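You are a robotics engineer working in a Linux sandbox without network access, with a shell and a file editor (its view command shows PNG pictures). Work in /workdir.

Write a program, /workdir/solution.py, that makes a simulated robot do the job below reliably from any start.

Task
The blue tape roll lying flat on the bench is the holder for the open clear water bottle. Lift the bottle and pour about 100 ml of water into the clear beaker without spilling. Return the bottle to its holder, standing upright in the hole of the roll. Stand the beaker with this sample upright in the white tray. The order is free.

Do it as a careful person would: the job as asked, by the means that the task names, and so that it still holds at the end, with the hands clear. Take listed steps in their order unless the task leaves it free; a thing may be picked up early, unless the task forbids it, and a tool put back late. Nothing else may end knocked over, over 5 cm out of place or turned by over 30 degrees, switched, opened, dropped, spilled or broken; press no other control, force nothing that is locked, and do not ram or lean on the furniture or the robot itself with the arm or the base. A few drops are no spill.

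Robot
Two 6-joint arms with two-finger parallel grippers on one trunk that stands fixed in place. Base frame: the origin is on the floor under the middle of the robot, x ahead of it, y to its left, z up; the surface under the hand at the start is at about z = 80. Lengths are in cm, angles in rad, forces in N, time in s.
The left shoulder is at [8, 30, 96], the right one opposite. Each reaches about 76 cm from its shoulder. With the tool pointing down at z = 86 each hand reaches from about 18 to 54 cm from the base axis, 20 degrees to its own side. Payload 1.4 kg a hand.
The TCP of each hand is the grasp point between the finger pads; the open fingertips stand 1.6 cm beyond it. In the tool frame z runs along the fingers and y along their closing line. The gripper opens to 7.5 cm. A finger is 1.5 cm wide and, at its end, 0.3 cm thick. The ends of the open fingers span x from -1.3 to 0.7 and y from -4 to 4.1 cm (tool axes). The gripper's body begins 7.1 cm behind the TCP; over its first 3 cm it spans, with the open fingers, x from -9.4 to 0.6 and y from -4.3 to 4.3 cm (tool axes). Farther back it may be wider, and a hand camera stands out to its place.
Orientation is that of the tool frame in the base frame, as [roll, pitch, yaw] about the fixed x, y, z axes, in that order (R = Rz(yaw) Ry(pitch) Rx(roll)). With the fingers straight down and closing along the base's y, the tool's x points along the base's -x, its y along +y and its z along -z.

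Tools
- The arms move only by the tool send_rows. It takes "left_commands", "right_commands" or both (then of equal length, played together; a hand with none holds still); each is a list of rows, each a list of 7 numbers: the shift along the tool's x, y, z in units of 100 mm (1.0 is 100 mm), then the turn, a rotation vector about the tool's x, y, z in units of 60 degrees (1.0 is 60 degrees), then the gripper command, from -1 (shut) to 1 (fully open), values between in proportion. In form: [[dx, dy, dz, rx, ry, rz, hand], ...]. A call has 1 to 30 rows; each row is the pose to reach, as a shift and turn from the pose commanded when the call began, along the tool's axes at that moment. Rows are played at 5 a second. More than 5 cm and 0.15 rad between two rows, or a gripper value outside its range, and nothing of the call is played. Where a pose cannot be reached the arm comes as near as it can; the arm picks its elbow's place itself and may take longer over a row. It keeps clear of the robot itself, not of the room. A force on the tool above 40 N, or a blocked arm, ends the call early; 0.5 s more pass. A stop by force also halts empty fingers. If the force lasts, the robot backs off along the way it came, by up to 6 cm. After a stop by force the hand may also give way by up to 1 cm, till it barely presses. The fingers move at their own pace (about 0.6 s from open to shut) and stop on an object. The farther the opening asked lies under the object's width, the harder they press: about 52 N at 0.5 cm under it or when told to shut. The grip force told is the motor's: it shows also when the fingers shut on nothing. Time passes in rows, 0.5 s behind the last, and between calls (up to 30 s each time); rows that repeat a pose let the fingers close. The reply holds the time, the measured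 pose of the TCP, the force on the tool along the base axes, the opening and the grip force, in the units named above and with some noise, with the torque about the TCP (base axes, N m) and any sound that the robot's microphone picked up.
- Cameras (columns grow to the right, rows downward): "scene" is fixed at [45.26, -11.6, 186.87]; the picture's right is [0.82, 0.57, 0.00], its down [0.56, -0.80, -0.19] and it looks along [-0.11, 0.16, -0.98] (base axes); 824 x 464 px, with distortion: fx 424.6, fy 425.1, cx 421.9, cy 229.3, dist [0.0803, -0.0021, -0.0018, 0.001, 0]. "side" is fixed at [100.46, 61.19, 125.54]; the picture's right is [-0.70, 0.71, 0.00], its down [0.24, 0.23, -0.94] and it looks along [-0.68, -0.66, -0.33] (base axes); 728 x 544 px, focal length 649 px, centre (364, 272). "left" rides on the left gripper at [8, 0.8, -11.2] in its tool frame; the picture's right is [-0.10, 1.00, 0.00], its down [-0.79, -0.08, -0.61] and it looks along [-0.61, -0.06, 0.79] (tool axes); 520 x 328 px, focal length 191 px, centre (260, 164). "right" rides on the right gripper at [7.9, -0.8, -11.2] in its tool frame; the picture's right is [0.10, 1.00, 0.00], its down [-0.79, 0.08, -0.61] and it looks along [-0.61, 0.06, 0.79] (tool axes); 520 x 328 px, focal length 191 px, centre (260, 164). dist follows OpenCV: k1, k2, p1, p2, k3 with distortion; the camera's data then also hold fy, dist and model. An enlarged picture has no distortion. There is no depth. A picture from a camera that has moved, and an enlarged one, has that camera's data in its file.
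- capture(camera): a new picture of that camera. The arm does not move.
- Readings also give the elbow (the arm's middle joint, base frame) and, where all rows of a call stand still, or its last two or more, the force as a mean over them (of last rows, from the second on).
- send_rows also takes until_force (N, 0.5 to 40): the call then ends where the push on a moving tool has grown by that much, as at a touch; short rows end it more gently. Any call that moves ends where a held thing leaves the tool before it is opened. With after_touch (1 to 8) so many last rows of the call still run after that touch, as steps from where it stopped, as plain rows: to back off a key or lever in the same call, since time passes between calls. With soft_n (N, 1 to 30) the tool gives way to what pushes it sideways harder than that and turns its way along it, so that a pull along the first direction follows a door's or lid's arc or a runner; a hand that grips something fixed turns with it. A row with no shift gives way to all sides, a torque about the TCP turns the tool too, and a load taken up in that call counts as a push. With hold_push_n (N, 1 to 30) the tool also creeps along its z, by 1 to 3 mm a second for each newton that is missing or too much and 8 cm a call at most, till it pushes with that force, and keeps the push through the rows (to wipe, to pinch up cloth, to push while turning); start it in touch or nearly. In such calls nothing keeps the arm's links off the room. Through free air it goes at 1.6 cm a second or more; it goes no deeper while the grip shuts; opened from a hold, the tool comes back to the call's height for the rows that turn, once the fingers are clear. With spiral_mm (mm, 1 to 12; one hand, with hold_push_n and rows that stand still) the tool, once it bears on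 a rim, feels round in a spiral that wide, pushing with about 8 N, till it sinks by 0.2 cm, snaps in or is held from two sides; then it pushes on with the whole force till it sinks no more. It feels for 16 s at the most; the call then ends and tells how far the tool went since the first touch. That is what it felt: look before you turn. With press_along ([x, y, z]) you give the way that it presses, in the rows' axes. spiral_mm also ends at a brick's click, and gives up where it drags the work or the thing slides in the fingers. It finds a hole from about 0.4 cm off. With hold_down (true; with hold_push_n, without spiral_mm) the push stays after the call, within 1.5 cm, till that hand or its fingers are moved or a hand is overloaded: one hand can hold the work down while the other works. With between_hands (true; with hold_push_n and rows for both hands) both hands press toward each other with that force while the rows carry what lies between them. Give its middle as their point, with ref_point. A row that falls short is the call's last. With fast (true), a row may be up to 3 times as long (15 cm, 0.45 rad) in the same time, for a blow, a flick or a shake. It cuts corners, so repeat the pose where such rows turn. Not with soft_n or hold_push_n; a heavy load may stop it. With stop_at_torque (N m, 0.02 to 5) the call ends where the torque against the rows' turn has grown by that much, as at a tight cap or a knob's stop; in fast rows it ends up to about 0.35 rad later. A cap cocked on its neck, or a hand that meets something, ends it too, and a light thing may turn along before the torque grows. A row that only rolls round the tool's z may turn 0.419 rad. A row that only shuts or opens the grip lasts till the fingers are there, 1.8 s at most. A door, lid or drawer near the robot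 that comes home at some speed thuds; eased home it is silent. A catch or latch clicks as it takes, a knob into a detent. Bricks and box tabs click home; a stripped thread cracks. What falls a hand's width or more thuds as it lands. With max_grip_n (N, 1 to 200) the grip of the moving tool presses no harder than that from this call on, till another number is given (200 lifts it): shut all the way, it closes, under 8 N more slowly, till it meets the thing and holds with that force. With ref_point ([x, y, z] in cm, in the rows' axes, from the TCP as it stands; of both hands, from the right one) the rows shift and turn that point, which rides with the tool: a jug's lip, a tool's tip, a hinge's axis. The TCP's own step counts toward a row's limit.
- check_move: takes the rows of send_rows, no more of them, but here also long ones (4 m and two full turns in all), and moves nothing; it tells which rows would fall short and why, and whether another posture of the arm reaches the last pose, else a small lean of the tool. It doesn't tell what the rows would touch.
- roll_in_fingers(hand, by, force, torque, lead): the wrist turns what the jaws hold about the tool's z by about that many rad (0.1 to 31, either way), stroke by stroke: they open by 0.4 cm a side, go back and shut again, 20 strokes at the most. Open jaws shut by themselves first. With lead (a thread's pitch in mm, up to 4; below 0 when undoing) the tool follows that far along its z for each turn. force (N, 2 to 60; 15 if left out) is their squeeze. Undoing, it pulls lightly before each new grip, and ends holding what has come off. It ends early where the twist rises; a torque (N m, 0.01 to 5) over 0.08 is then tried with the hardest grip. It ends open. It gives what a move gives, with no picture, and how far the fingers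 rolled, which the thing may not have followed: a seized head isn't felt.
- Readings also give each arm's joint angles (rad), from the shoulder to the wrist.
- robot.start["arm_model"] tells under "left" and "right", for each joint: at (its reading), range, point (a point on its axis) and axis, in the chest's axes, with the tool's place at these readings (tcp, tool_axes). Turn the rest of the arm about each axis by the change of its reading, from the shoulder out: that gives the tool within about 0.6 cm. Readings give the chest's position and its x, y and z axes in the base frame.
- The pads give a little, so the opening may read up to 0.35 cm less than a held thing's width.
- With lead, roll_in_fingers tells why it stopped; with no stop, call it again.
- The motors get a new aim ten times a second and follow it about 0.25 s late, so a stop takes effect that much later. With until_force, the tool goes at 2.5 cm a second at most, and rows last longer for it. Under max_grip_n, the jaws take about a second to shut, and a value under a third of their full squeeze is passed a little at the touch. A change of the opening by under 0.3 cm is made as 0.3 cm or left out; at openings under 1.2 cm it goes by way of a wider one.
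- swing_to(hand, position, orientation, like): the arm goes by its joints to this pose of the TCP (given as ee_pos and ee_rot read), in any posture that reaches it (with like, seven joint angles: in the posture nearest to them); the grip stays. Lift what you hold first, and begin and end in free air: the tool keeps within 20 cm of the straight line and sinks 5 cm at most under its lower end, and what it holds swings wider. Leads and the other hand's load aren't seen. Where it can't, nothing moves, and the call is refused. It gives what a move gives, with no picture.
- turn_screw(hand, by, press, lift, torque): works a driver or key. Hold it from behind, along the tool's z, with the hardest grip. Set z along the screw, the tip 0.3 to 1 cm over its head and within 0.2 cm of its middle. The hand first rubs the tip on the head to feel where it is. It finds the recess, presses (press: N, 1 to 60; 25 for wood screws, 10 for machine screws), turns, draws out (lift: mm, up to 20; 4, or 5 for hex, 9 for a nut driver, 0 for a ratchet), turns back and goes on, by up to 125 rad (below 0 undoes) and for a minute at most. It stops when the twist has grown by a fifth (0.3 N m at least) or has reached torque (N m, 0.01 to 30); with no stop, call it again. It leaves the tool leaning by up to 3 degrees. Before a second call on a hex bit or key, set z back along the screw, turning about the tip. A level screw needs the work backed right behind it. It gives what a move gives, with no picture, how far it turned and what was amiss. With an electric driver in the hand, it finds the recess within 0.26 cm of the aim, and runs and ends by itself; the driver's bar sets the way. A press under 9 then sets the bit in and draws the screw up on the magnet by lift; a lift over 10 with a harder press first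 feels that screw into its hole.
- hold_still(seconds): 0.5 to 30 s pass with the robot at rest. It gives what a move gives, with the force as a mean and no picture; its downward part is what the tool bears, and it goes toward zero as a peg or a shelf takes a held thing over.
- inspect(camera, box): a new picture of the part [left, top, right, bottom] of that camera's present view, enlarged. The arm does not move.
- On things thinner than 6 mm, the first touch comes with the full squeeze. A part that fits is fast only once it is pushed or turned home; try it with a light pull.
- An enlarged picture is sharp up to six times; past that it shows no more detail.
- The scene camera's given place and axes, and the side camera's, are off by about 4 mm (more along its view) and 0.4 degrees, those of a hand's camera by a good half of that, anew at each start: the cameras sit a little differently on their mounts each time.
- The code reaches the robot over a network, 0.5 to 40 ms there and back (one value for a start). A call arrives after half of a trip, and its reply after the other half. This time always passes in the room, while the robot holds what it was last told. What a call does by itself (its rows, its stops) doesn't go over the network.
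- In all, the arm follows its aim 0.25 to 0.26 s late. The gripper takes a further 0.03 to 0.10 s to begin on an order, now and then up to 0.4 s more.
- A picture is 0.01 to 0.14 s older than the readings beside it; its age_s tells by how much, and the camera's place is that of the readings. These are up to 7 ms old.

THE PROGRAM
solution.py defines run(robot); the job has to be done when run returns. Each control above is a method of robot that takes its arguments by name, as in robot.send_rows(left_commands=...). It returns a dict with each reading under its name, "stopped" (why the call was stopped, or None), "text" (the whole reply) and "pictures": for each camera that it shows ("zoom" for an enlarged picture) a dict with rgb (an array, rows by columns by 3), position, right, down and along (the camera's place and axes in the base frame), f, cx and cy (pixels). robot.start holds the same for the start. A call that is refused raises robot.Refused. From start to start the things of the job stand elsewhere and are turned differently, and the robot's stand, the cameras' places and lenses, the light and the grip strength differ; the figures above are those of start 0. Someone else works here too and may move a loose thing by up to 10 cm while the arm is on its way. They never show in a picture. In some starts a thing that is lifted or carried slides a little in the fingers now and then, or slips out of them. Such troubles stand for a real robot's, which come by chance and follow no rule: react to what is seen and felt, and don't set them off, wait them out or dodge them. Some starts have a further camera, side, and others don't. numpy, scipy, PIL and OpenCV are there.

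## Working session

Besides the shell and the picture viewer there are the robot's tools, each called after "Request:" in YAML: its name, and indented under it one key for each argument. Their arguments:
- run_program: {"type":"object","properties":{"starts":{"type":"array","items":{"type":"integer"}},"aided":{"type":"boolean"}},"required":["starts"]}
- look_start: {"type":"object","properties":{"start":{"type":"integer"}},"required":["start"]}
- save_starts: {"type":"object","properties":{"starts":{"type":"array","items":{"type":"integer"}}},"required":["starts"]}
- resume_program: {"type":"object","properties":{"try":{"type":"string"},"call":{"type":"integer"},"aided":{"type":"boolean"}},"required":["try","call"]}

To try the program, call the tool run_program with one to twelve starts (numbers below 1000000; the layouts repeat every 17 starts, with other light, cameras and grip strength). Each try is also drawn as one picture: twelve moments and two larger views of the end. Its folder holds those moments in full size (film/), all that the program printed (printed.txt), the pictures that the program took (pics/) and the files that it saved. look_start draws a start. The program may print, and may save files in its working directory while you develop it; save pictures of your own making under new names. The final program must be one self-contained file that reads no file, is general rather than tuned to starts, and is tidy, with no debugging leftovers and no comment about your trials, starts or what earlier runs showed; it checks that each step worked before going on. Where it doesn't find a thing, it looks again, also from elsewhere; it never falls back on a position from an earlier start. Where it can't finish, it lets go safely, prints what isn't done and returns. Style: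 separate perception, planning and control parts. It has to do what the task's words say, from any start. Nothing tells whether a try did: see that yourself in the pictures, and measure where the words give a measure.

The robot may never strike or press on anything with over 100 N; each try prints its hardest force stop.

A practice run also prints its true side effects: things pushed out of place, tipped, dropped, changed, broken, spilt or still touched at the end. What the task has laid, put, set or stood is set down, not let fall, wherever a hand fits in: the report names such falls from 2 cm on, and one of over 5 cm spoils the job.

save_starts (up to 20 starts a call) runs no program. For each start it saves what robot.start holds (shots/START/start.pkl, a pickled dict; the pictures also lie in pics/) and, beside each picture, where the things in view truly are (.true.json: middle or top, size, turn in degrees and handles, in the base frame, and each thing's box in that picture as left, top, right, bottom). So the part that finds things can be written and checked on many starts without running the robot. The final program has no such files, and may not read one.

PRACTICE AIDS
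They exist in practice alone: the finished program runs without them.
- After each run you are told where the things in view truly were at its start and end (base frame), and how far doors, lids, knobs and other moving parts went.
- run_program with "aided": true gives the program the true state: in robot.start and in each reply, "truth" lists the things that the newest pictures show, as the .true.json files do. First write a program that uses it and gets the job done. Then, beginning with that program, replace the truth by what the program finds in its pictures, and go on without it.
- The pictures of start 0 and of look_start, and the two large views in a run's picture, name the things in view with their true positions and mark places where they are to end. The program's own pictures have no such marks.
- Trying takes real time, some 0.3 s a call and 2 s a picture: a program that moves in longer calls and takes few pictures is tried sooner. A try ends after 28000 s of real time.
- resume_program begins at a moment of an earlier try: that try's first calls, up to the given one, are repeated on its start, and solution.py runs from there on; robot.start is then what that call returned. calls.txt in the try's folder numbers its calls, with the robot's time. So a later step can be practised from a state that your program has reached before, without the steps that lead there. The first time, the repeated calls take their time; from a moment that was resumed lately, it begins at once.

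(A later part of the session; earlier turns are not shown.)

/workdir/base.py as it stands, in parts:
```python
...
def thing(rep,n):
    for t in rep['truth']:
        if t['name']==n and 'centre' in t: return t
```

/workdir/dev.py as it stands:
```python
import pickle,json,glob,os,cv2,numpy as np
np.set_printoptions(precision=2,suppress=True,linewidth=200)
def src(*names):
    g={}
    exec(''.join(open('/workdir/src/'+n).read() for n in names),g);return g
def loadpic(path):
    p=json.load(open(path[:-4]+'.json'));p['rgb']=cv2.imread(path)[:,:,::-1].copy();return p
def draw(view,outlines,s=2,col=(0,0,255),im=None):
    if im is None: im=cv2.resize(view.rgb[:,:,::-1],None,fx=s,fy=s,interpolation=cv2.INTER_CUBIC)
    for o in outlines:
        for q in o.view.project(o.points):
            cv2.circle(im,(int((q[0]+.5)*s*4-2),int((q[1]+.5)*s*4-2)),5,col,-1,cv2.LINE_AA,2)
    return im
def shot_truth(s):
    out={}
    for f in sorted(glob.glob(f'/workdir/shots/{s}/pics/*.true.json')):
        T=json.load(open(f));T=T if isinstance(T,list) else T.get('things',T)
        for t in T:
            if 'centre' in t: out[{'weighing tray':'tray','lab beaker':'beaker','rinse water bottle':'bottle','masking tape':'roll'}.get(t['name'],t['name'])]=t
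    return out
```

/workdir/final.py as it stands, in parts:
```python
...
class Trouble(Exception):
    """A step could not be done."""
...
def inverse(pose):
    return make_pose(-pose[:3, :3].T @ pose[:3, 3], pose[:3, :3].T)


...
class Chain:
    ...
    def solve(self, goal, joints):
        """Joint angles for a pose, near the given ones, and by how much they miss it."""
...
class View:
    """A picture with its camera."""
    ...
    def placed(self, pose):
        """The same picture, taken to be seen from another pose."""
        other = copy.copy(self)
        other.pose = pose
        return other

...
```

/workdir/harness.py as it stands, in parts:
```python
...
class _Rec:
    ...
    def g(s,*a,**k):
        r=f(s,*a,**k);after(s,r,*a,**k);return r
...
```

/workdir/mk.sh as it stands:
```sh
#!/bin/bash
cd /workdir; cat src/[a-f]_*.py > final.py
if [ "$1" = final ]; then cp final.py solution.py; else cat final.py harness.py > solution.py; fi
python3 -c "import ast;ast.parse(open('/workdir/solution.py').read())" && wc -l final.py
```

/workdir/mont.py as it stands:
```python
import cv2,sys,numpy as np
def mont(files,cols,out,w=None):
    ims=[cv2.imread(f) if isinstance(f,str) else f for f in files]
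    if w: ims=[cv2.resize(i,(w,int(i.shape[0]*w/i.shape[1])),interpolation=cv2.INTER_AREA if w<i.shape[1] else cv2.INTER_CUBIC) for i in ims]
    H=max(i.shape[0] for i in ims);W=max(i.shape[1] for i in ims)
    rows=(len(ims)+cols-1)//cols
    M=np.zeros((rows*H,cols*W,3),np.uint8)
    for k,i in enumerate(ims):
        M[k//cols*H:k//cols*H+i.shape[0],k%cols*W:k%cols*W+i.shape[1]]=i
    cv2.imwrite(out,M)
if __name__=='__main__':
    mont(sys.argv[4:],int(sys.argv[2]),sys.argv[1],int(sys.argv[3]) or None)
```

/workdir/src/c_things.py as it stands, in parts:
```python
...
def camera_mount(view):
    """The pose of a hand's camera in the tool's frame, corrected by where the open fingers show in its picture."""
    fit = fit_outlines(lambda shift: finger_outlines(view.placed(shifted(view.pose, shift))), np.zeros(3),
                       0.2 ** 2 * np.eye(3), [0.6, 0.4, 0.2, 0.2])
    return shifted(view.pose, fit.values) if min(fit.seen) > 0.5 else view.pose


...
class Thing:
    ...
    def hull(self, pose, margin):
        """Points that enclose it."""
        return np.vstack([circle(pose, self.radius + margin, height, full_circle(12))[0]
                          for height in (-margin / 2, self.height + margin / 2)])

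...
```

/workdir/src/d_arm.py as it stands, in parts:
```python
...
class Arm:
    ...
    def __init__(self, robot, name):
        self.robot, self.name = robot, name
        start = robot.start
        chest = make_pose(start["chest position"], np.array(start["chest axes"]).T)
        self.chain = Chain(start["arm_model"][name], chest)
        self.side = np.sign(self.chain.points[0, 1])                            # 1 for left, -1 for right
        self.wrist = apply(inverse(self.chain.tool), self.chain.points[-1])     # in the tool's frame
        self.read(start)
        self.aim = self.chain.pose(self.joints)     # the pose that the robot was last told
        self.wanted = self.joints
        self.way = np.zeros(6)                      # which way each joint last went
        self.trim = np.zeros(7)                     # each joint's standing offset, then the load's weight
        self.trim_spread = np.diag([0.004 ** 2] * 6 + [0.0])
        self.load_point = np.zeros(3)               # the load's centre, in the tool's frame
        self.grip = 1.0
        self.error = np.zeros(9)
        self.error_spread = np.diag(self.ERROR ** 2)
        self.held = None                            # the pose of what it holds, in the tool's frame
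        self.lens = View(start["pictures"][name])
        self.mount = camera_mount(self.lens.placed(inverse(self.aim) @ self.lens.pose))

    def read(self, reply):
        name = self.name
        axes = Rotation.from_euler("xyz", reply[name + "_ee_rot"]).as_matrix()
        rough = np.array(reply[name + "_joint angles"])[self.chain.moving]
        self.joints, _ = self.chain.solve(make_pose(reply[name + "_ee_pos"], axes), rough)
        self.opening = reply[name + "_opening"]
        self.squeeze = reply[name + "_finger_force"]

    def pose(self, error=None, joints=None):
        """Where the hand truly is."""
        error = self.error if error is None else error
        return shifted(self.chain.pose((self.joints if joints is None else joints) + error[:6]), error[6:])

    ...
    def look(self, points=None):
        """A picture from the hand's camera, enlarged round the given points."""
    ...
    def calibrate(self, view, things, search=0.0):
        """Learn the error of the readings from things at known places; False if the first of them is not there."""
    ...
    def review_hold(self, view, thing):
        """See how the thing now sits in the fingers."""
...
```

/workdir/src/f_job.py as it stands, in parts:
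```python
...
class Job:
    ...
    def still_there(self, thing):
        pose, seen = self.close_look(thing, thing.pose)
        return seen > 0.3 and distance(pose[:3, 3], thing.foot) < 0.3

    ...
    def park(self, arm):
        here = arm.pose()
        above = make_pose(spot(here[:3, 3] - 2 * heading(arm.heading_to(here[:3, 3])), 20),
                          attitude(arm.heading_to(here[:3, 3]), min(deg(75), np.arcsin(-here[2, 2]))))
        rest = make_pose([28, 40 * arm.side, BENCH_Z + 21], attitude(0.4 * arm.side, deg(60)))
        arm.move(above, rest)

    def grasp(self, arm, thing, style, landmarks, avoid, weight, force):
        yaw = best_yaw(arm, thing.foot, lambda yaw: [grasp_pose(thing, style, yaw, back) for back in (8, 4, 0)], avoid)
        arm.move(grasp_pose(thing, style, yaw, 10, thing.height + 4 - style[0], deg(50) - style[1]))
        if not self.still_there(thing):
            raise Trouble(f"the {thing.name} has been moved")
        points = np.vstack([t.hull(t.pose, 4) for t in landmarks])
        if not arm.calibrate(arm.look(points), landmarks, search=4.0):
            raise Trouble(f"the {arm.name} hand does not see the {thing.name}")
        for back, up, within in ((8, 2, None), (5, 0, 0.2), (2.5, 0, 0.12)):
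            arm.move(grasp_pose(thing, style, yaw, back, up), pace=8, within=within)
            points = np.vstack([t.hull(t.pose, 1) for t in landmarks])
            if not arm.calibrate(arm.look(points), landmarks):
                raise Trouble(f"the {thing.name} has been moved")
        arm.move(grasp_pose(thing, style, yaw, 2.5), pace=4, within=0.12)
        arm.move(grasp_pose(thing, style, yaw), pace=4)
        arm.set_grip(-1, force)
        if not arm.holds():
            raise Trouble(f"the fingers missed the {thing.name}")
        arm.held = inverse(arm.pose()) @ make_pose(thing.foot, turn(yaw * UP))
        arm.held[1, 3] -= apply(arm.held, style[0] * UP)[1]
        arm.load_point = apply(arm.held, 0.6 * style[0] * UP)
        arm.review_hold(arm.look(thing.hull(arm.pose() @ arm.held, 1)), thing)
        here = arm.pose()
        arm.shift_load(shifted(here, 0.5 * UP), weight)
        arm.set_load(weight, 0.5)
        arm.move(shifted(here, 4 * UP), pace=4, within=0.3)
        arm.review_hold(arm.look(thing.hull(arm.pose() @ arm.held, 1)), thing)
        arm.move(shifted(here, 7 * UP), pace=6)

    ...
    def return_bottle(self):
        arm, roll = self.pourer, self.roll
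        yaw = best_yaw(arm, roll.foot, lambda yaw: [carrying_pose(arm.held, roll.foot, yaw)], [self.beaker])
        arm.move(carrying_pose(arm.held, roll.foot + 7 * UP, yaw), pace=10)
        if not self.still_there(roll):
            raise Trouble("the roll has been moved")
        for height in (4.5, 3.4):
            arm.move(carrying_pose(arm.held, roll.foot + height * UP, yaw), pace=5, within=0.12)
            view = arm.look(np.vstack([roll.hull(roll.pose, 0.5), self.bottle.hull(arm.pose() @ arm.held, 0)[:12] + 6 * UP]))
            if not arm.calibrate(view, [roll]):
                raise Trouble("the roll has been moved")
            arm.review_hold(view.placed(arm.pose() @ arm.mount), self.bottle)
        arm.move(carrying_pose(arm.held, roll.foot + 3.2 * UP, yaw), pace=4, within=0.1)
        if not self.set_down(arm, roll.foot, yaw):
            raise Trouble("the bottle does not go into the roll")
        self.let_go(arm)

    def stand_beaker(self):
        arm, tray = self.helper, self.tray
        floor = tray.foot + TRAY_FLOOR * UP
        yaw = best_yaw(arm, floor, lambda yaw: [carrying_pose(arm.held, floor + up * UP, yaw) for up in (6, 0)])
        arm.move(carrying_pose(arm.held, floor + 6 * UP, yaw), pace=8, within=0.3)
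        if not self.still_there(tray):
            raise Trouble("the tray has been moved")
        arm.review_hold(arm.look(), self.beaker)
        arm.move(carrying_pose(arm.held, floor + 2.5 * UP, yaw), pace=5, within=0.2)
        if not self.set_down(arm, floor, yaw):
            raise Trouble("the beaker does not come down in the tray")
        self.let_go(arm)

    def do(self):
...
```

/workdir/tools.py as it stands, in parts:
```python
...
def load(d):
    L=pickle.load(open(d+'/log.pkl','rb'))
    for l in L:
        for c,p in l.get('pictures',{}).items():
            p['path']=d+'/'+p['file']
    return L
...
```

Request:
run_program:
  starts: [0,1,8]
  aided: true

```text
start 0: the program crashed; ended at 13 s after 10 calls; force stops 0; side effects: none; picture: runs/008_start0/film.png
truly, at the start (base frame, cm): rinse water bottle middle [58.0, -19.0, 88.4], turned 90.0 degrees; lab beaker middle [44.6, -1.1, 84.7], turned -160.0 degrees; masking tape middle [58.5, -19.0, 81.2], turned 90.0 degrees; weighing tray top [51.1, 27.9, 80.4], turned 143.0 degrees; weighing tray middle [51.1, 27.9, 81.7], turned 143.0 degrees; lid middle [55.0, -32.0, 80.8], turned 90.0 degrees; reset button middle [70.5, 20.5, 86.0], slid to -0.0 (shut 0.0, open 0.4); rework tray middle [72.0, -30.0, 81.1], turned 90.0 degrees; mode dial middle [73.0, 28.0, 86.4], turned to 0.0 degrees (shut 0.0, open 120.0); empty-socket board middle [72.0, -24.0, 81.0], turned 90.0 degrees; tester power switch middle [73.0, 34.8, 86.4], turned to 60.0 degrees (shut 0.0, open 60.0); empty-socket board middle [72.0, -36.0, 81.0], turned 88.0 degrees; start button middle [70.5, 14.7, 86.0], slid to -0.0 (shut 0.0, open 0.4); print button middle [75.8, 45.7, 89.0], slid to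 -0.0 (shut 0.0, open 0.4); emergency stop button middle [77.0, 15.5, 87.8], slid to 0.0 (shut 0.0, open 0.8); plug-in relay middle [73.5, -9.5, 81.0], turned 90.0 degrees
truly, at the end (base frame, cm): rinse water bottle middle [58.0, -19.0, 88.4], turned 90.0 degrees; lab beaker middle [44.6, -1.1, 84.7], turned -160.0 degrees; masking tape middle [58.5, -19.0, 81.2], turned 90.0 degrees; weighing tray top [51.1, 27.9, 80.4], turned 143.0 degrees; weighing tray middle [51.1, 27.9, 81.7], turned 143.0 degrees; lid middle [55.0, -32.0, 80.8], turned 90.0 degrees; start button middle [70.5, 14.7, 86.0], slid to -0.0 (shut 0.0, open 0.4); reset button middle [70.5, 20.5, 86.0], slid to -0.0 (shut 0.0, open 0.4); plug-in relay middle [70.5, -4.5, 81.0], turned 90.0 degrees; relay tray middle [72.0, -7.0, 80.9], turned 90.0 degrees; emergency stop button middle [77.0, 15.5, 87.8], slid to 0.0 (shut 0.0, open 0.8); plug-in relay middle [73.5, -9.5, 81.0], turned 90.0 degrees
truly, parts that move: reset button slides from 0 (shut) to 4 (open) mm: -0 at the start, -0 to -0 on the way, -0 at the end; mode dial turns from 0 (shut) to 120 (open) degrees: 0 at the start, 0 to 0 on the way, 0 at the end; tester power switch turns from 0 (shut) to 60 (open) degrees: 60 at the start, 60 to 60 on the way, 60 at the end; start button slides from 0 (shut) to 4 (open) mm: -0 at the start, -0 to -0 on the way, -0 at the end; print button slides from 0 (shut) to 4 (open) mm: -0 at the start, -0 to -0 on the way, -0 at the end; emergency stop button slides from 0 (shut) to 8 (open) mm: 0 at the start, 0 to 0 on the way, 0 at the end; printer switch turns from 0 (shut) to 60 (open) degrees: 60 at the start, 60 to 60 on the way, 60 at the end
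Traceback (most recent call last):
  File "solution.py", line 993, in run
    try: _run(_R)
         ~~~~^^^^
  File "solution.py", line 922, in run
    Job(robot).do()
    ~~~~~~~~~~~~~^^
  File "solution.py", line 909, in do
    self.watch_beaker()
    ~~~~~~~~~~~~~~~~~^^
  File "solution.py", line 831, in watch_beaker
    if not arm.calibrate(arm.look(beaker.hull(beaker.pose, 5)), [beaker], search=4.0):
                         ~~~~~~~~^^^^^^^^^^^^^^^^^^^^^^^^^^^^^
  File "solution.py", line 627, in look
    self.read(reply)
    ~~~~~~~~~^^^^^^^
  File "solution.py", line 499, in read
    axes = Rotation.from_euler("xyz", reply[name + "_ee_rot"]).as_matrix()
                                      ~~~~~^^^^^^^^^^^^^^^^^^
KeyError: 'left_ee_rot'

start 1: the program crashed; ended at 13 s after 10 calls; force stops 0; side effects: none; picture: runs/008_start1/film.png
truly, at the start (base frame, cm): rinse water bottle middle [58.0, -19.0, 88.4], turned 90.0 degrees; lab beaker middle [44.9, 0.1, 84.7], turned 67.0 degrees; masking tape middle [58.5, -19.0, 81.2], turned 90.0 degrees; weighing tray top [52.4, 28.9, 80.4], turned 69.0 degrees; weighing tray middle [52.4, 28.9, 81.7], turned 69.0 degrees; lid middle [55.0, -32.0, 80.8], turned 90.0 degrees; reset button middle [70.5, 20.5, 86.0], slid to -0.0 (shut 0.0, open 0.4); mode dial middle [73.0, 28.0, 86.4], turned to 0.0 degrees (shut 0.0, open 120.0); rework tray middle [72.0, -30.0, 81.1], turned 90.0 degrees; tester power switch middle [73.0, 34.8, 86.4], turned to 60.0 degrees (shut 0.0, open 60.0); empty-socket board middle [72.0, -24.0, 81.0], turned 90.0 degrees; empty-socket board middle [72.0, -36.0, 81.0], turned 88.0 degrees; start button middle [70.5, 14.7, 86.0], slid to -0.0 (shut 0.0, open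 0.4); print button middle [75.8, 45.7, 89.0], slid to -0.0 (shut 0.0, open 0.4); emergency stop button middle [77.0, 15.5, 87.8], slid to 0.0 (shut 0.0, open 0.8); plug-in relay middle [73.5, -9.5, 81.0], turned 90.0 degrees
truly, at the end (base frame, cm): rinse water bottle middle [58.0, -19.0, 88.4], turned 90.0 degrees; lab beaker middle [44.9, 0.1, 84.7], turned 67.0 degrees; masking tape middle [58.5, -19.0, 81.2], turned 90.0 degrees; weighing tray top [52.4, 28.9, 80.4], turned 69.0 degrees; weighing tray middle [52.4, 28.9, 81.7], turned 69.0 degrees; lid middle [55.0, -32.0, 80.8], turned 90.0 degrees; start button middle [70.5, 14.7, 86.0], slid to -0.0 (shut 0.0, open 0.4); reset button middle [70.5, 20.5, 86.0], slid to -0.0 (shut 0.0, open 0.4); plug-in relay middle [70.5, -4.5, 81.0], turned 90.0 degrees; relay tray middle [72.0, -7.0, 80.9], turned 90.0 degrees; emergency stop button middle [77.0, 15.5, 87.8], slid to 0.0 (shut 0.0, open 0.8); mode dial middle [73.0, 28.0, 86.4], turned to 0.0 degrees (shut 0.0, open 120.0); plug-in relay middle [73.5, -9.5, 81.0], turned 90.0 degrees
truly, parts that move: reset button slides from 0 (shut) to 4 (open) mm: -0 at the start, -0 to -0 on the way, -0 at the end; mode dial turns from 0 (shut) to 120 (open) degrees: 0 at the start, 0 to 0 on the way, 0 at the end; tester power switch turns from 0 (shut) to 60 (open) degrees: 60 at the start, 60 to 60 on the way, 60 at the end; start button slides from 0 (shut) to 4 (open) mm: -0 at the start, -0 to -0 on the way, -0 at the end; print button slides from 0 (shut) to 4 (open) mm: -0 at the start, -0 to -0 on the way, -0 at the end; emergency stop button slides from 0 (shut) to 8 (open) mm: 0 at the start, 0 to 0 on the way, 0 at the end; printer switch turns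 from 0 (shut) to 60 (open) degrees: 60 at the start, 60 to 60 on the way, 60 at the end
Traceback (most recent call last):
  File "solution.py", line 993, in run
    try: _run(_R)
         ~~~~^^^^
  File "solution.py", line 922, in run
    Job(robot).do()
    ~~~~~~~~~~~~~^^
  File "solution.py", line 909, in do
    self.watch_beaker()
    ~~~~~~~~~~~~~~~~~^^
  File "solution.py", line 831, in watch_beaker
    if not arm.calibrate(arm.look(beaker.hull(beaker.pose, 5)), [beaker], search=4.0):
                         ~~~~~~~~^^^^^^^^^^^^^^^^^^^^^^^^^^^^^
  File "solution.py", line 627, in look
    self.read(reply)
    ~~~~~~~~~^^^^^^^
  File "solution.py", line 499, in read
    axes = Rotation.from_euler("xyz", reply[name + "_ee_rot"]).as_matrix()
                                      ~~~~~^^^^^^^^^^^^^^^^^^
KeyError: 'left_ee_rot'

start 8: the program crashed; ended at 12 s after 10 calls; force stops 0; side effects: none; picture: runs/008_start8/film.png
truly, at the start (base frame, cm): rinse water bottle middle [43.0, -14.0, 88.4], turned 90.0 degrees; lab beaker middle [41.3, 8.0, 84.7], turned -144.0 degrees; masking tape middle [43.5, -14.0, 81.2], turned 90.0 degrees; weighing tray top [43.9, 21.1, 80.4], turned 0.0 degrees; lid middle [40.0, -27.0, 80.8], turned 90.0 degrees; weighing tray middle [43.9, 21.1, 81.7], turned 0.0 degrees; reset button middle [55.5, 25.5, 86.0], slid to -0.0 (shut 0.0, open 0.4); mode dial middle [58.0, 33.0, 86.4], turned to 0.0 degrees (shut 0.0, open 120.0); start button middle [55.5, 19.7, 86.0], slid to -0.0 (shut 0.0, open 0.4); empty-socket board middle [57.0, -31.0, 81.0], turned 88.0 degrees; rework tray middle [57.0, -25.0, 81.1], turned 90.0 degrees; tester power switch middle [58.0, 39.8, 86.4], turned to 60.0 degrees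 (shut 0.0, open 60.0); empty-socket board middle [57.0, -19.0, 81.0], turned 90.0 degrees; emergency stop button middle [62.0, 20.5, 87.8], slid to 0.0 (shut 0.0, open 0.8); print button middle [60.8, 50.7, 89.0], slid to -0.0 (shut 0.0, open 0.4); pass tray middle [57.0, -54.0, 81.1], turned 90.0 degrees
truly, at the end (base frame, cm): rinse water bottle middle [43.0, -14.0, 88.4], turned 90.0 degrees; lab beaker middle [41.3, 8.0, 84.7], turned -144.0 degrees; masking tape middle [43.5, -14.0, 81.2], turned 90.0 degrees; weighing tray top [43.9, 21.1, 80.4], turned 0.0 degrees; weighing tray middle [43.9, 21.1, 81.7], turned 0.0 degrees; lid middle [40.0, -27.0, 80.8], turned 90.0 degrees; start button middle [55.5, 19.7, 86.0], slid to -0.0 (shut 0.0, open 0.4); reset button middle [55.5, 25.5, 86.0], slid to -0.0 (shut 0.0, open 0.4); plug-in relay middle [55.5, 0.5, 81.0], turned 90.0 degrees; emergency stop button middle [62.0, 20.5, 87.8], slid to 0.0 (shut 0.0, open 0.8); mode dial middle [58.0, 33.0, 86.4], turned to 0.0 degrees (shut 0.0, open 120.0); relay tray middle [57.0, -2.0, 80.9], turned 90.0 degrees; empty-socket board middle [57.0, -31.0, 81.0], turned 88.0 degrees; plug-in relay middle [58.5, -4.5, 81.0], turned 90.0 degrees; pass tray middle [57.0, -54.0, 81.1], turned 90.0 degrees; rework tray middle [57.0, -25.0, 81.1], turned 90.0 degrees
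truly, parts that move: reset button slides from 0 (shut) to 4 (open) mm: -0 at the start, -0 to -0 on the way, -0 at the end; mode dial turns from 0 (shut) to 120 (open) degrees: 0 at the start, 0 to 0 on the way, 0 at the end; start button slides from 0 (shut) to 4 (open) mm: -0 at the start, -0 to -0 on the way, -0 at the end; tester power switch turns from 0 (shut) to 60 (open) degrees: 60 at the start, 60 to 60 on the way, 60 at the end; emergency stop button slides from 0 (shut) to 8 (open) mm: 0 at the start, 0 to 0 on the way, 0 at the end; print button slides from 0 (shut) to 4 (open) mm: -0 at the start, -0 to -0 on the way, -0 at the end; printer switch turns from 0 (shut) to 60 (open) degrees: 60 at the start, 60 to 60 on the way, 60 at the end
Traceback (most recent call last):
  File "solution.py", line 993, in run
    try: _run(_R)
         ~~~~^^^^
  File "solution.py", line 922, in run
    Job(robot).do()
    ~~~~~~~~~~~~~^^
  File "solution.py", line 909, in do
    self.watch_beaker()
    ~~~~~~~~~~~~~~~~~^^
  File "solution.py", line 831, in watch_beaker
    if not arm.calibrate(arm.look(beaker.hull(beaker.pose, 5)), [beaker], search=4.0):
                         ~~~~~~~~^^^^^^^^^^^^^^^^^^^^^^^^^^^^^
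  File "solution.py", line 627, in look
    self.read(reply)
    ~~~~~~~~~^^^^^^^
  File "solution.py", line 499, in read
    axes = Rotation.from_euler("xyz", reply[name + "_ee_rot"]).as_matrix()
                                      ~~~~~^^^^^^^^^^^^^^^^^^
KeyError: 'left_ee_rot'
```

```bash
cd /workdir && python3 - <<'E'
s=open('src/d_arm.py').read()
s=s.replace('''        self.read(reply)
        return View(reply["pictures"][self.name if points is None else "zoom"]).placed(self.pose() @ self.mount)
''','''        view = View(reply["pictures"][self.name if points is None else "zoom"])
        self.joints, _ = self.chain.solve(view.pose @ inverse(self.told_mount), self.joints)
        return view.placed(self.pose() @ self.mount)
''')
s=s.replace('''        self.mount = camera_mount(self.lens.placed(inverse(self.aim) @ self.lens.pose))
''','''        self.told_mount = inverse(self.aim) @ self.lens.pose
        self.mount = camera_mount(self.lens.placed(self.told_mount))
''')
open('src/d_arm.py','w').write(s)
E
./mk.sh; cat runs/008_start*/trace.txt
```

```text
926 final.py
[4] scene tape roll [ 58.38 -19.24] 0.85 vs[-0.12 -0.24]
[5] scene bottle [ 57.98 -19.26] 1.0 vs[-0.02 -0.26 +0.00] tilt 0.0/0
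[6] scene beaker [44.31 -1.44] 0.95 vs[-0.29 -0.34 +0.05] tilt 0.0/0
[7] scene tray [51.1  27.59] 1.0 vs[+0.00 -0.31]
[9] scene beaker [44.32 -1.45] 0.95 vs[-0.28 -0.35 +0.05] tilt 0.0/0
[4] scene tape roll [ 58.54 -18.88] 1.0 vs[+0.04 +0.12]
[5] scene bottle [ 58.11 -18.85] 1.0 vs[+0.11 +0.15 +0.00] tilt 0.0/0
[6] scene beaker [45.08  0.46] 0.95 vs[+0.18 +0.36 +0.05] tilt 0.0/0
[7] scene tray [52.63 29.03] 1.0 vs[+0.23 +0.13]
[9] scene beaker [45.08  0.45] 0.95 vs[+0.18 +0.35 +0.05] tilt 0.0/0
[4] scene tape roll [ 43.33 -13.76] 0.83 vs[-0.17 +0.24]
[5] scene bottle [ 42.87 -13.78] 1.0 vs[-0.13 +0.22 +0.00] tilt 0.0/0
[6] scene beaker [41.06  7.94] 0.94 vs[-0.24 -0.06 +0.05] tilt 0.0/0
[7] scene tray [43.8  20.98] 0.75 vs[-0.10 -0.12]
[9] scene beaker [41.06  7.94] 0.94 vs[-0.24 -0.06 +0.05] tilt 0.0/0
```

Request:
run_program:
  starts: [1]
  aided: true

```text
start 1: the program crashed; ended at 43 s after 35 calls; force stops 0; side effects: water bottle tipped; water bottle is still touched; picture: runs/009_start1/film.png
truly, at the start (base frame, cm): rinse water bottle middle [58.0, -19.0, 88.4], turned 90.0 degrees; lab beaker middle [44.9, 0.1, 84.7], turned 67.0 degrees; masking tape middle [58.5, -19.0, 81.2], turned 90.0 degrees; weighing tray top [52.4, 28.9, 80.4], turned 69.0 degrees; weighing tray middle [52.4, 28.9, 81.7], turned 69.0 degrees; lid middle [55.0, -32.0, 80.8], turned 90.0 degrees; reset button middle [70.5, 20.5, 86.0], slid to -0.0 (shut 0.0, open 0.4); mode dial middle [73.0, 28.0, 86.4], turned to 0.0 degrees (shut 0.0, open 120.0); rework tray middle [72.0, -30.0, 81.1], turned 90.0 degrees; tester power switch middle [73.0, 34.8, 86.4], turned to 60.0 degrees (shut 0.0, open 60.0); empty-socket board middle [72.0, -24.0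, 81.0], turned 90.0 degrees; empty-socket board middle [72.0, -36.0, 81.0], turned 88.0 degrees; start button middle [70.5, 14.7, 86.0], slid to -0.0 (shut 0.0, open 0.4); print button middle [75.8, 45.7, 89.0], slid to -0.0 (shut 0.0, open 0.4); emergency stop button middle [77.0, 15.5, 87.8], slid to 0.0 (shut 0.0, open 0.8); plug-in relay middle [73.5, -9.5, 81.0], turned 90.0 degrees
truly, at the end (base frame, cm): rinse water bottle middle [49.3, -8.6, 92.5], turned 144.0 degrees; lab beaker middle [44.9, 0.1, 84.7], turned 67.0 degrees; masking tape middle [58.5, -19.0, 81.2], turned 90.0 degrees; weighing tray top [52.4, 28.9, 80.4], turned 69.0 degrees; plug-in relay middle [70.5, -4.5, 81.0], turned 90.0 degrees; relay tray middle [72.0, -7.0, 80.9], turned 90.0 degrees; lid middle [55.0, -32.0, 80.8], turned 90.0 degrees; plug-in relay middle [73.5, -9.5, 81.0], turned 90.0 degrees; empty-socket board middle [72.0, -24.0, 81.0], turned 90.0 degrees; weighing tray middle [52.4, 28.9, 81.7], turned 69.0 degrees; rework tray middle [72.0, -30.0, 81.1], turned 90.0 degrees; start button middle [70.5, 14.7, 86.0], slid to -0.0 (shut 0.0, open 0.4); empty-socket board middle [72.0, -36.0, 81.0], turned 88.0 degrees; reset button middle [70.5, 20.5, 86.0], slid to -0.0 (shut 0.0, open 0.4); emergency stop button middle [77.0, 15.5, 87.8], slid to 0.0 (shut 0.0, open 0.8); mode dial middle [73.0, 28.0, 86.4], turned to 0.0 degrees (shut 0.0, open 120.0)
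truly, parts that move: reset button slides from 0 (shut) to 4 (open) mm: -0 at the start, -0 to -0 on the way, -0 at the end; mode dial turns from 0 (shut) to 120 (open) degrees: 0 at the start, 0 to 0 on the way, 0 at the end; tester power switch turns from 0 (shut) to 60 (open) degrees: 60 at the start, 60 to 60 on the way, 60 at the end; start button slides from 0 (shut) to 4 (open) mm: -0 at the start, -0 to -0 on the way, -0 at the end; print button slides from 0 (shut) to 4 (open) mm: -0 at the start, -0 to -0 on the way, -0 at the end; emergency stop button slides from 0 (shut) to 8 (open) mm: 0 at the start, 0 to 0 on the way, 0 at the end; printer switch turns from 0 (shut) to 60 (open) degrees: 60 at the start, 60 to 60 on the way, 60 at the end
Traceback (most recent call last):
  File "solution.py", line 995, in run
    try: _run(_R)
         ~~~~^^^^
  File "solution.py", line 924, in run
    Job(robot).do()
    ~~~~~~~~~~~~~^^
  File "solution.py", line 913, in do
    self.pour()
    ~~~~~~~~~^^
  File "solution.py", line 863, in pour
    seen_off, (volume, score) = self.watch_pour()
                                ~~~~~~~~~~~~~~~^^
  File "solution.py", line 972, in g
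    r=f(s,*a,**k);after(s,r,*a,**k);return r
                  ~~~~~^^^^^^^^^^^^
  File "solution.py", line 988, in <lambda>
    _wrap(Job,'watch_pour',lambda s,r,*a:note('pour t',_R.log[-1][2]['time'],*[np.array(x) if isinstance(x,tuple) else x for x in r],'W',s.pourer.weight,_vs('bottle',s.pourer.pose()@s.pourer.held)))
                                                       ~~~~~~~~~~~~~^^^^^^^^
KeyError: 'time'
```

```bash
cd /workdir && sed -i "s/_R.log\[-1\]\[2\]\['time'\]/[l[2]['time'] for l in _R.log if 'time' in l[2]][-1]/" harness.py && ./mk.sh; tail -n +5 runs/009_start1/trace.txt
```

```text
926 final.py
[9] scene beaker [45.08  0.45] 0.95 vs[+0.18 +0.35 +0.05] tilt 0.0/0
[10] cal left beaker True [0.42 0.91 0.81] [-0.01  0.34  0.14  2.78  1.79 -1.67] [ 0.16  0.78 -0.52] d [0.36 0.47 0.22]
[12] cal left beaker True [0.42 0.71 0.75 0.04 0.64] [-0.03  0.31  0.13  2.88  1.16 -2.43] [ 0.38  0.92 -0.77] d [ 0.35  0.32 -0.06]
[13] cal left beaker True [0.42 0.77 0.66 0.17 0.62] [-0.03  0.32  0.14  2.87  1.1  -2.38] [ 0.39  0.91 -0.81] d [ 0.01 -0.   -0.05]
[15] scene bottle [ 58.11 -18.85] 1.0 vs[+0.11 +0.15 +0.00] tilt 0.0/0
[16] cal right tape roll True [0.65 0.6  0.69] [-0.01 -0.43 -0.29 -1.13 -0.1   0.23] [-0.21 -0.04  0.86] d [-0.32 -0.05  0.43]
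[18] cal right tape roll True [0.62 0.77 0.56] [ 0.05 -0.3   0.12 -1.68  0.03  0.5 ] [-0.49  0.07  1.11] d [-0.3   0.16  0.08]
[20] cal right tape roll True [0.52 0.65 0.34] [ 0.07 -0.32  0.3  -1.58 -0.01  0.37] [-0.6   0.13  1.14] d [-0.12  0.02  0.06]
[22] cal right tape roll True [0.52 0.64 0.16] [ 0.07 -0.34  0.34 -1.55  0.01  0.25] [-0.61  0.11  1.17] d [-0.   -0.03  0.03]
[27] hold bottle [0.03 0.6 ] [-0.11  0.06 -0.08] [-0.06  0.4   0.14] W 0.0 open 6.51 vs[+0.08 -0.00 -0.11] tilt 0.1/0
[30] hold bottle [0.84 0.79] [-0.34  0.06 -0.26] [ 0.   -1.69 -0.  ] W 2.43 open 6.51 vs[+0.00 +0.15 +0.44] tilt 1.9/0
```

Request:
run_program:
  starts: [1]
  aided: true

```text
start 1: the program ran to its end; ended at 100 s after 74 calls; force stops 0; side effects: water bottle is still touched; picture: runs/010_start1/film.png
truly, at the start (base frame, cm): rinse water bottle middle [58.0, -19.0, 88.4], turned 90.0 degrees; lab beaker middle [44.9, 0.1, 84.7], turned 67.0 degrees; masking tape middle [58.5, -19.0, 81.2], turned 90.0 degrees; weighing tray top [52.4, 28.9, 80.4], turned 69.0 degrees; weighing tray middle [52.4, 28.9, 81.7], turned 69.0 degrees; lid middle [55.0, -32.0, 80.8], turned 90.0 degrees; reset button middle [70.5, 20.5, 86.0], slid to -0.0 (shut 0.0, open 0.4); mode dial middle [73.0, 28.0, 86.4], turned to 0.0 degrees (shut 0.0, open 120.0); rework tray middle [72.0, -30.0, 81.1], turned 90.0 degrees; tester power switch middle [73.0, 34.8, 86.4], turned to 60.0 degrees (shut 0.0, open 60.0); empty-socket board middle [72.0, -24.0, 81.0], turned 90.0 degrees; empty-socket board middle [72.0, -36.0, 81.0], turned 88.0 degrees; start button middle [70.5, 14.7, 86.0], slid to -0.0 (shut 0.0, open 0.4); print button middle [75.8, 45.7, 89.0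], slid to -0.0 (shut 0.0, open 0.4); emergency stop button middle [77.0, 15.5, 87.8], slid to 0.0 (shut 0.0, open 0.8); plug-in relay middle [73.5, -9.5, 81.0], turned 90.0 degrees
truly, at the end (base frame, cm): rinse water bottle middle [58.6, -19.0, 95.3], turned 90.0 degrees; lab beaker middle [44.9, 0.1, 84.7], turned 66.0 degrees; masking tape middle [58.4, -19.0, 81.2], turned 90.0 degrees; weighing tray top [52.4, 28.9, 80.4], turned 69.0 degrees; lid middle [55.0, -32.0, 80.8], turned 90.0 degrees; empty-socket board middle [72.0, -24.0, 81.0], turned 90.0 degrees; plug-in relay middle [73.5, -9.5, 81.0], turned 90.0 degrees; rework tray middle [72.0, -30.0, 81.1], turned 90.0 degrees; relay tray middle [72.0, -7.0, 80.9], turned 90.0 degrees; plug-in relay middle [70.5, -4.5, 81.0], turned 90.0 degrees; empty-socket board middle [72.0, -36.0, 81.0], turned 88.0 degrees; weighing tray middle [52.4, 28.9, 81.7], turned 69.0 degrees; start button middle [70.5, 14.7, 86.0], slid to -0.0 (shut 0.0, open 0.4); plug-in relay middle [93.9, -29.4, 91.9], turned 90.0 degrees; relay board middle [94.3, -31.2, 91.5], turned 90.0 degrees; reset button middle [70.5, 20.5, 86.0], slid to -0.0 (shut 0.0, open 0.4)
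truly, parts that move: reset button slides from 0 (shut) to 4 (open) mm: -0 at the start, -0 to -0 on the way, -0 at the end; mode dial turns from 0 (shut) to 120 (open) degrees: 0 at the start, 0 to 0 on the way, 0 at the end; tester power switch turns from 0 (shut) to 60 (open) degrees: 60 at the start, 60 to 60 on the way, 60 at the end; start button slides from 0 (shut) to 4 (open) mm: -0 at the start, -0 to -0 on the way, -0 at the end; print button slides from 0 (shut) to 4 (open) mm: -0 at the start, -0 to -0 on the way, -0 at the end; emergency stop button slides from 0 (shut) to 8 (open) mm: 0 at the start, 0 to 0 on the way, 0 at the end; printer switch turns from 0 (shut) to 60 (open) degrees: 60 at the start, 60 to 60 on the way, 60 at the end
Not done: the roll has been moved
```

```bash
cd /workdir && tail -n +14 runs/010_start1/trace.txt; cat >> dev.py <<'E'
def views(run):
    L=pickle.load(open(run+'/log.pkl','rb'));X=pickle.load(open(run+'/views.pkl','rb'))
    files=sorted(glob.glob(run+'/pics/*.png'));files=[f for f in files if not os.path.basename(f).startswith('000')]
    calls=[i for i,l in enumerate(L) if i and l[2]['pictures']];m=dict(zip(calls,files))
    for x in X:
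        c=max(k for k in calls if k<=x['call']);x['file']=m[c];x['truth']={t['name']:t for t in L[c][2].get('truth',[]) if 'centre' in t}
    return X,L,m
def vw(g,x,key='pose'): return g['View'](loadpic(x['file'])).placed(x[key])
E
cat > t5.py <<'E'
from dev import *
import sys
from mont import mont
X,L,m=views(sys.argv[1]);ims=[]
for c,f in m.items():
    if int(sys.argv[2])<=c<=int(sys.argv[3]):
        im=cv2.imread(f);im=cv2.resize(im,(520,im.shape[0]*520//im.shape[1]),interpolation=cv2.INTER_AREA);cv2.putText(im,str(c),(3,16),0,.6,(0,0,255),2);ims.append(im)
mont(ims,int(sys.argv[4]) if len(sys.argv)>4 else 4,'v/a.png',int(sys.argv[5]) if len(sys.argv)>5 else None)
E
python3 t5.py runs/010_start1 10 74 6 340
```

```text
[33] hold bottle [0.  0.6] [-0.02  0.07  0.02] [-0.09  0.68  0.2 ] W 0.0 open 6.51 vs[-0.06 +0.32 -0.09] tilt 0.1/0
[36] hold bottle [0.94 0.83] [-0.29  0.07 -0.23] [ 0.03 -1.9  -0.07] W 2.81 open 6.51 vs[-0.12 +0.39 +0.42] tilt 1.7/1
[42] pour t 48.3 [ 0.47  0.01 -0.4 ] [0.   0.68] W 2.63 vs[-0.21 +0.28 +0.42] tilt 56.0/57
[44] pour t 50.0 [ 0.4   0.09 -0.47] [0.   0.69] W 2.61 vs[-0.16 +0.09 +0.47] tilt 62.4/63
[46] pour t 53.6 [ 0.45  0.06 -0.57] [0.   0.67] W 2.61 vs[-0.11 -0.01 +0.47] tilt 67.9/69
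[48] pour t 56.6 [ 0.45 -0.01 -0.52] [0.   0.69] W 2.61 vs[-0.14 +0.17 +0.40] tilt 70.3/71
[50] pour t 59.6 [ 0.48  0.01 -0.57] [0.   0.67] W 2.61 vs[-0.16 +0.22 +0.47] tilt 72.4/74
[52] pour t 62.6 [ 0.46 -0.01 -0.56] [0.   0.69] W 2.61 vs[-0.16 +0.24 +0.40] tilt 74.7/76
[54] pour t 65.6 [ 0.37  0.12 -0.56] [0.   0.66] W 2.61 vs[-0.21 +0.16 +0.39] tilt 76.9/78
[56] pour t 68.6 [ 0.11  0.41 -0.56] [0.   0.68] W 2.61 vs[-0.10 -0.04 +0.48] tilt 78.8/80
[58] pour t 71.6 [ 0.03  0.46 -0.58] [0.   0.66] W 2.61 vs[-0.04 -0.04 +0.43] tilt 81.4/83
[60] pour t 74.7 [-0.02  0.49 -0.6 ] [0.   0.51] W 2.61 vs[-0.09 -0.07 +0.44] tilt 83.3/85
[62] pour t 77.7 [-0.12  0.52 -0.58] [27.54  0.47] W 2.61 vs[-0.06 -0.05 +0.42] tilt 85.6/87
[64] pour t 80.7 [-0.05  0.44 -0.61] [58.43  0.7 ] W 2.34 vs[-0.08 -0.04 +0.47] tilt 87.8/89
[66] pour t 83.7 [ 0.02  0.32 -0.64] [86.81  0.68] W 2.03 vs[-0.13 +0.18 +0.52] tilt 89.9/91
[68] pour t 86.5 [-0.01  0.3  -0.62] [101.83   0.68] W 1.76 vs[-0.16 +0.18 +0.47] tilt 90.3/92
[70] pour t 91.5 [ 0.34  0.24 -0.49] [100.16   0.91] W 1.59 vs[-0.07 +0.05 +0.40] tilt 62.0/63
[74] scene tape roll [ 58.52 -18.89] 0.08 vs[+0.12 +0.11]
```

View /workdir/v/a.png

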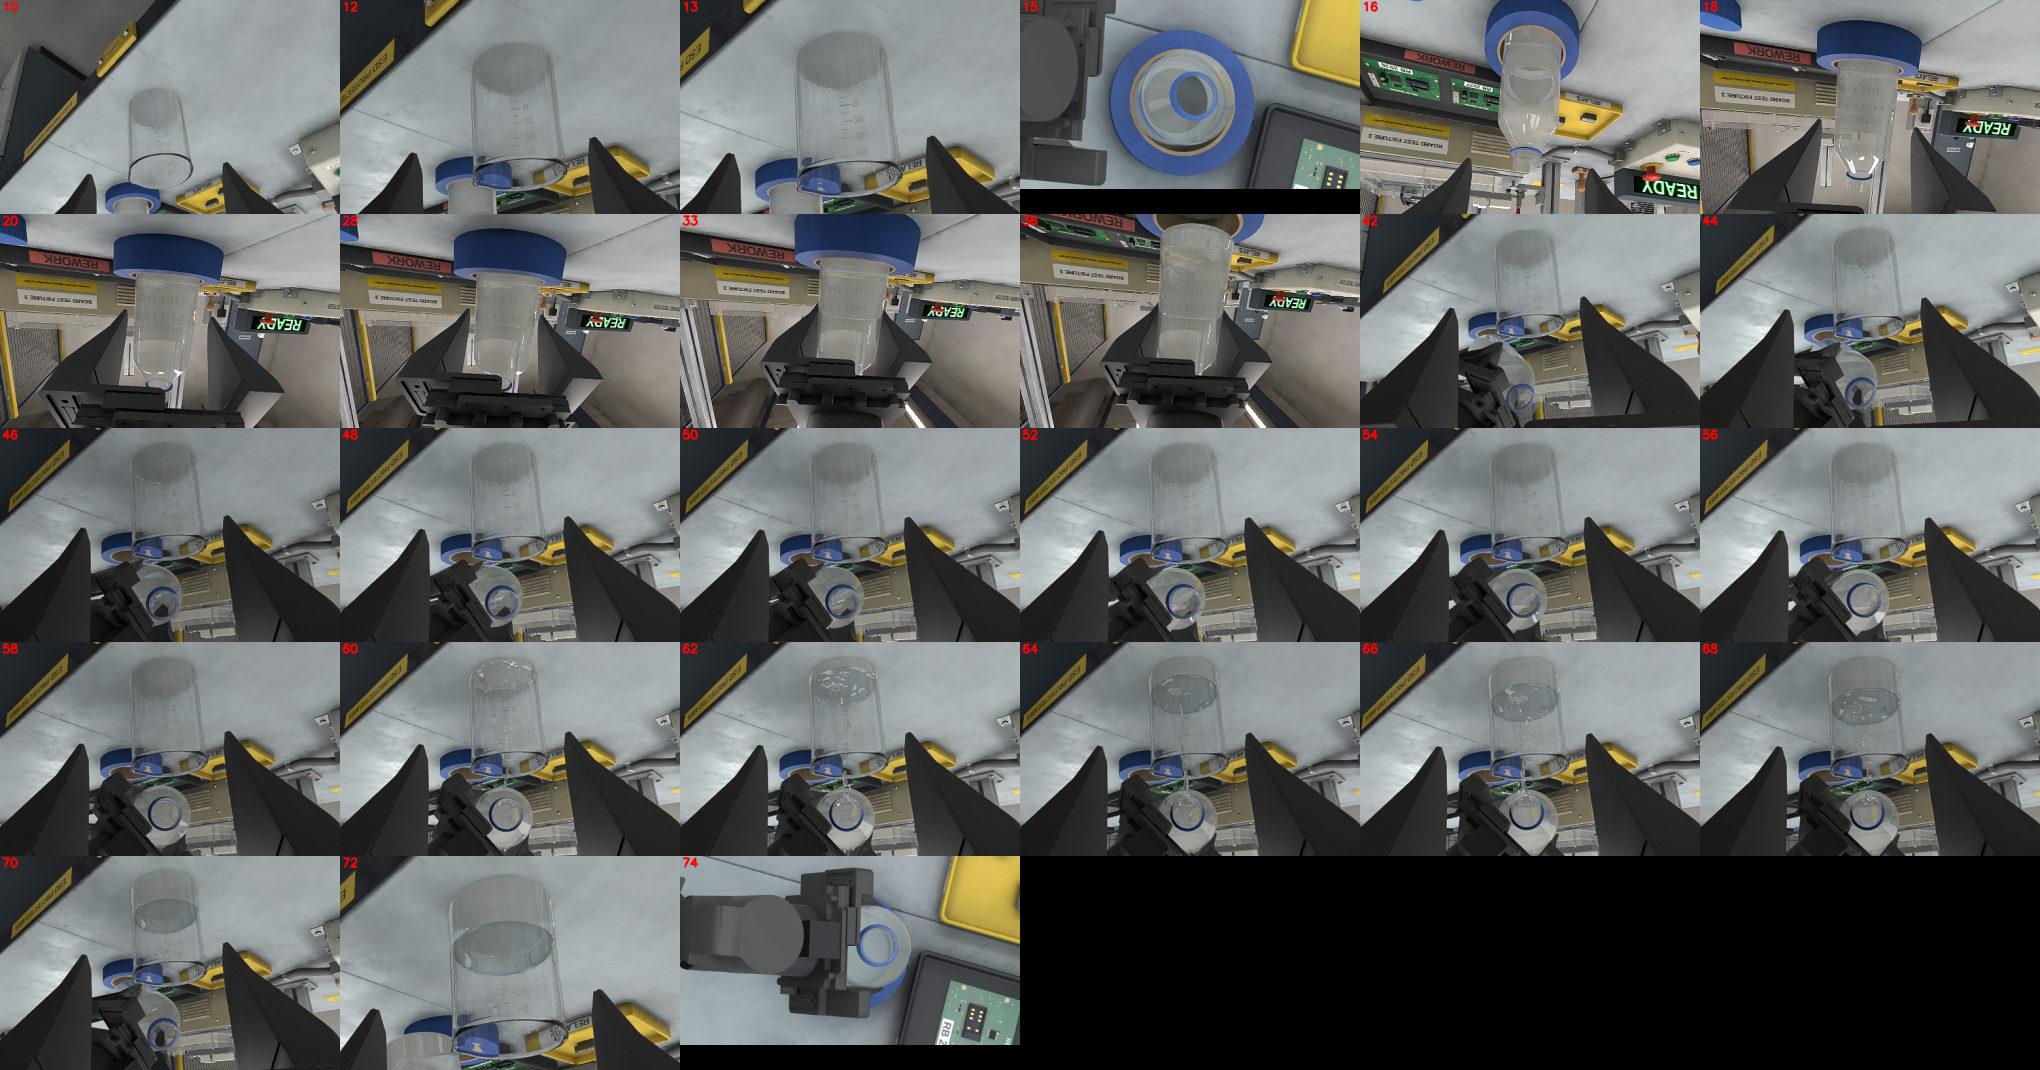

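```bash
cd /workdir && python3 - <<'E'
s=open('src/f_job.py').read()
s=s.replace('''        if not self.still_there(roll):
            raise Trouble("the roll has been moved")
        for height''','''        for height''')
s=s.replace('''        if not self.still_there(tray):
            raise Trouble("the tray has been moved")
        arm.review_hold(arm.look(), self.beaker)
''','''        self.still_there(tray)
        view = arm.look()
        arm.calibrate(view, [tray])
        arm.review_hold(view.placed(arm.pose() @ arm.mount), self.beaker)
''')
s=s.replace('''            raise Trouble("the beaker does not come down in the tray")
''','''            raise Trouble("the beaker does not come down in the tray")
        arm.look()
''')
s=s.replace('''        arm.review_hold(arm.look(thing.hull(arm.pose() @ arm.held, 1)), thing)
        here = arm.pose()
''','''        here = arm.pose()
''')
open('src/f_job.py','w').write(s)
E
./mk.sh; python3 - <<'E'
import pickle
L=pickle.load(open('/workdir/runs/010_start1/log.pkl','rb'))
print([(i,t['yaw']) for i,l in enumerate(L) for t in l[2].get('truth',[]) if t['name']=='lab beaker' and i>36][::2])
E
```

```text
925 final.py
[(37, 67.0), (39, 67.0), (41, 67.0), (43, 67.0), (45, 67.0), (47, 67.0), (49, 67.0), (51, 67.0), (53, 67.0), (55, 67.0), (57, 67.0), (59, 66.0), (61, 66.0), (63, 66.0), (65, 66.0), (67, 66.0), (69, 66.0), (71, 66.0), (73, 66.0)]
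```

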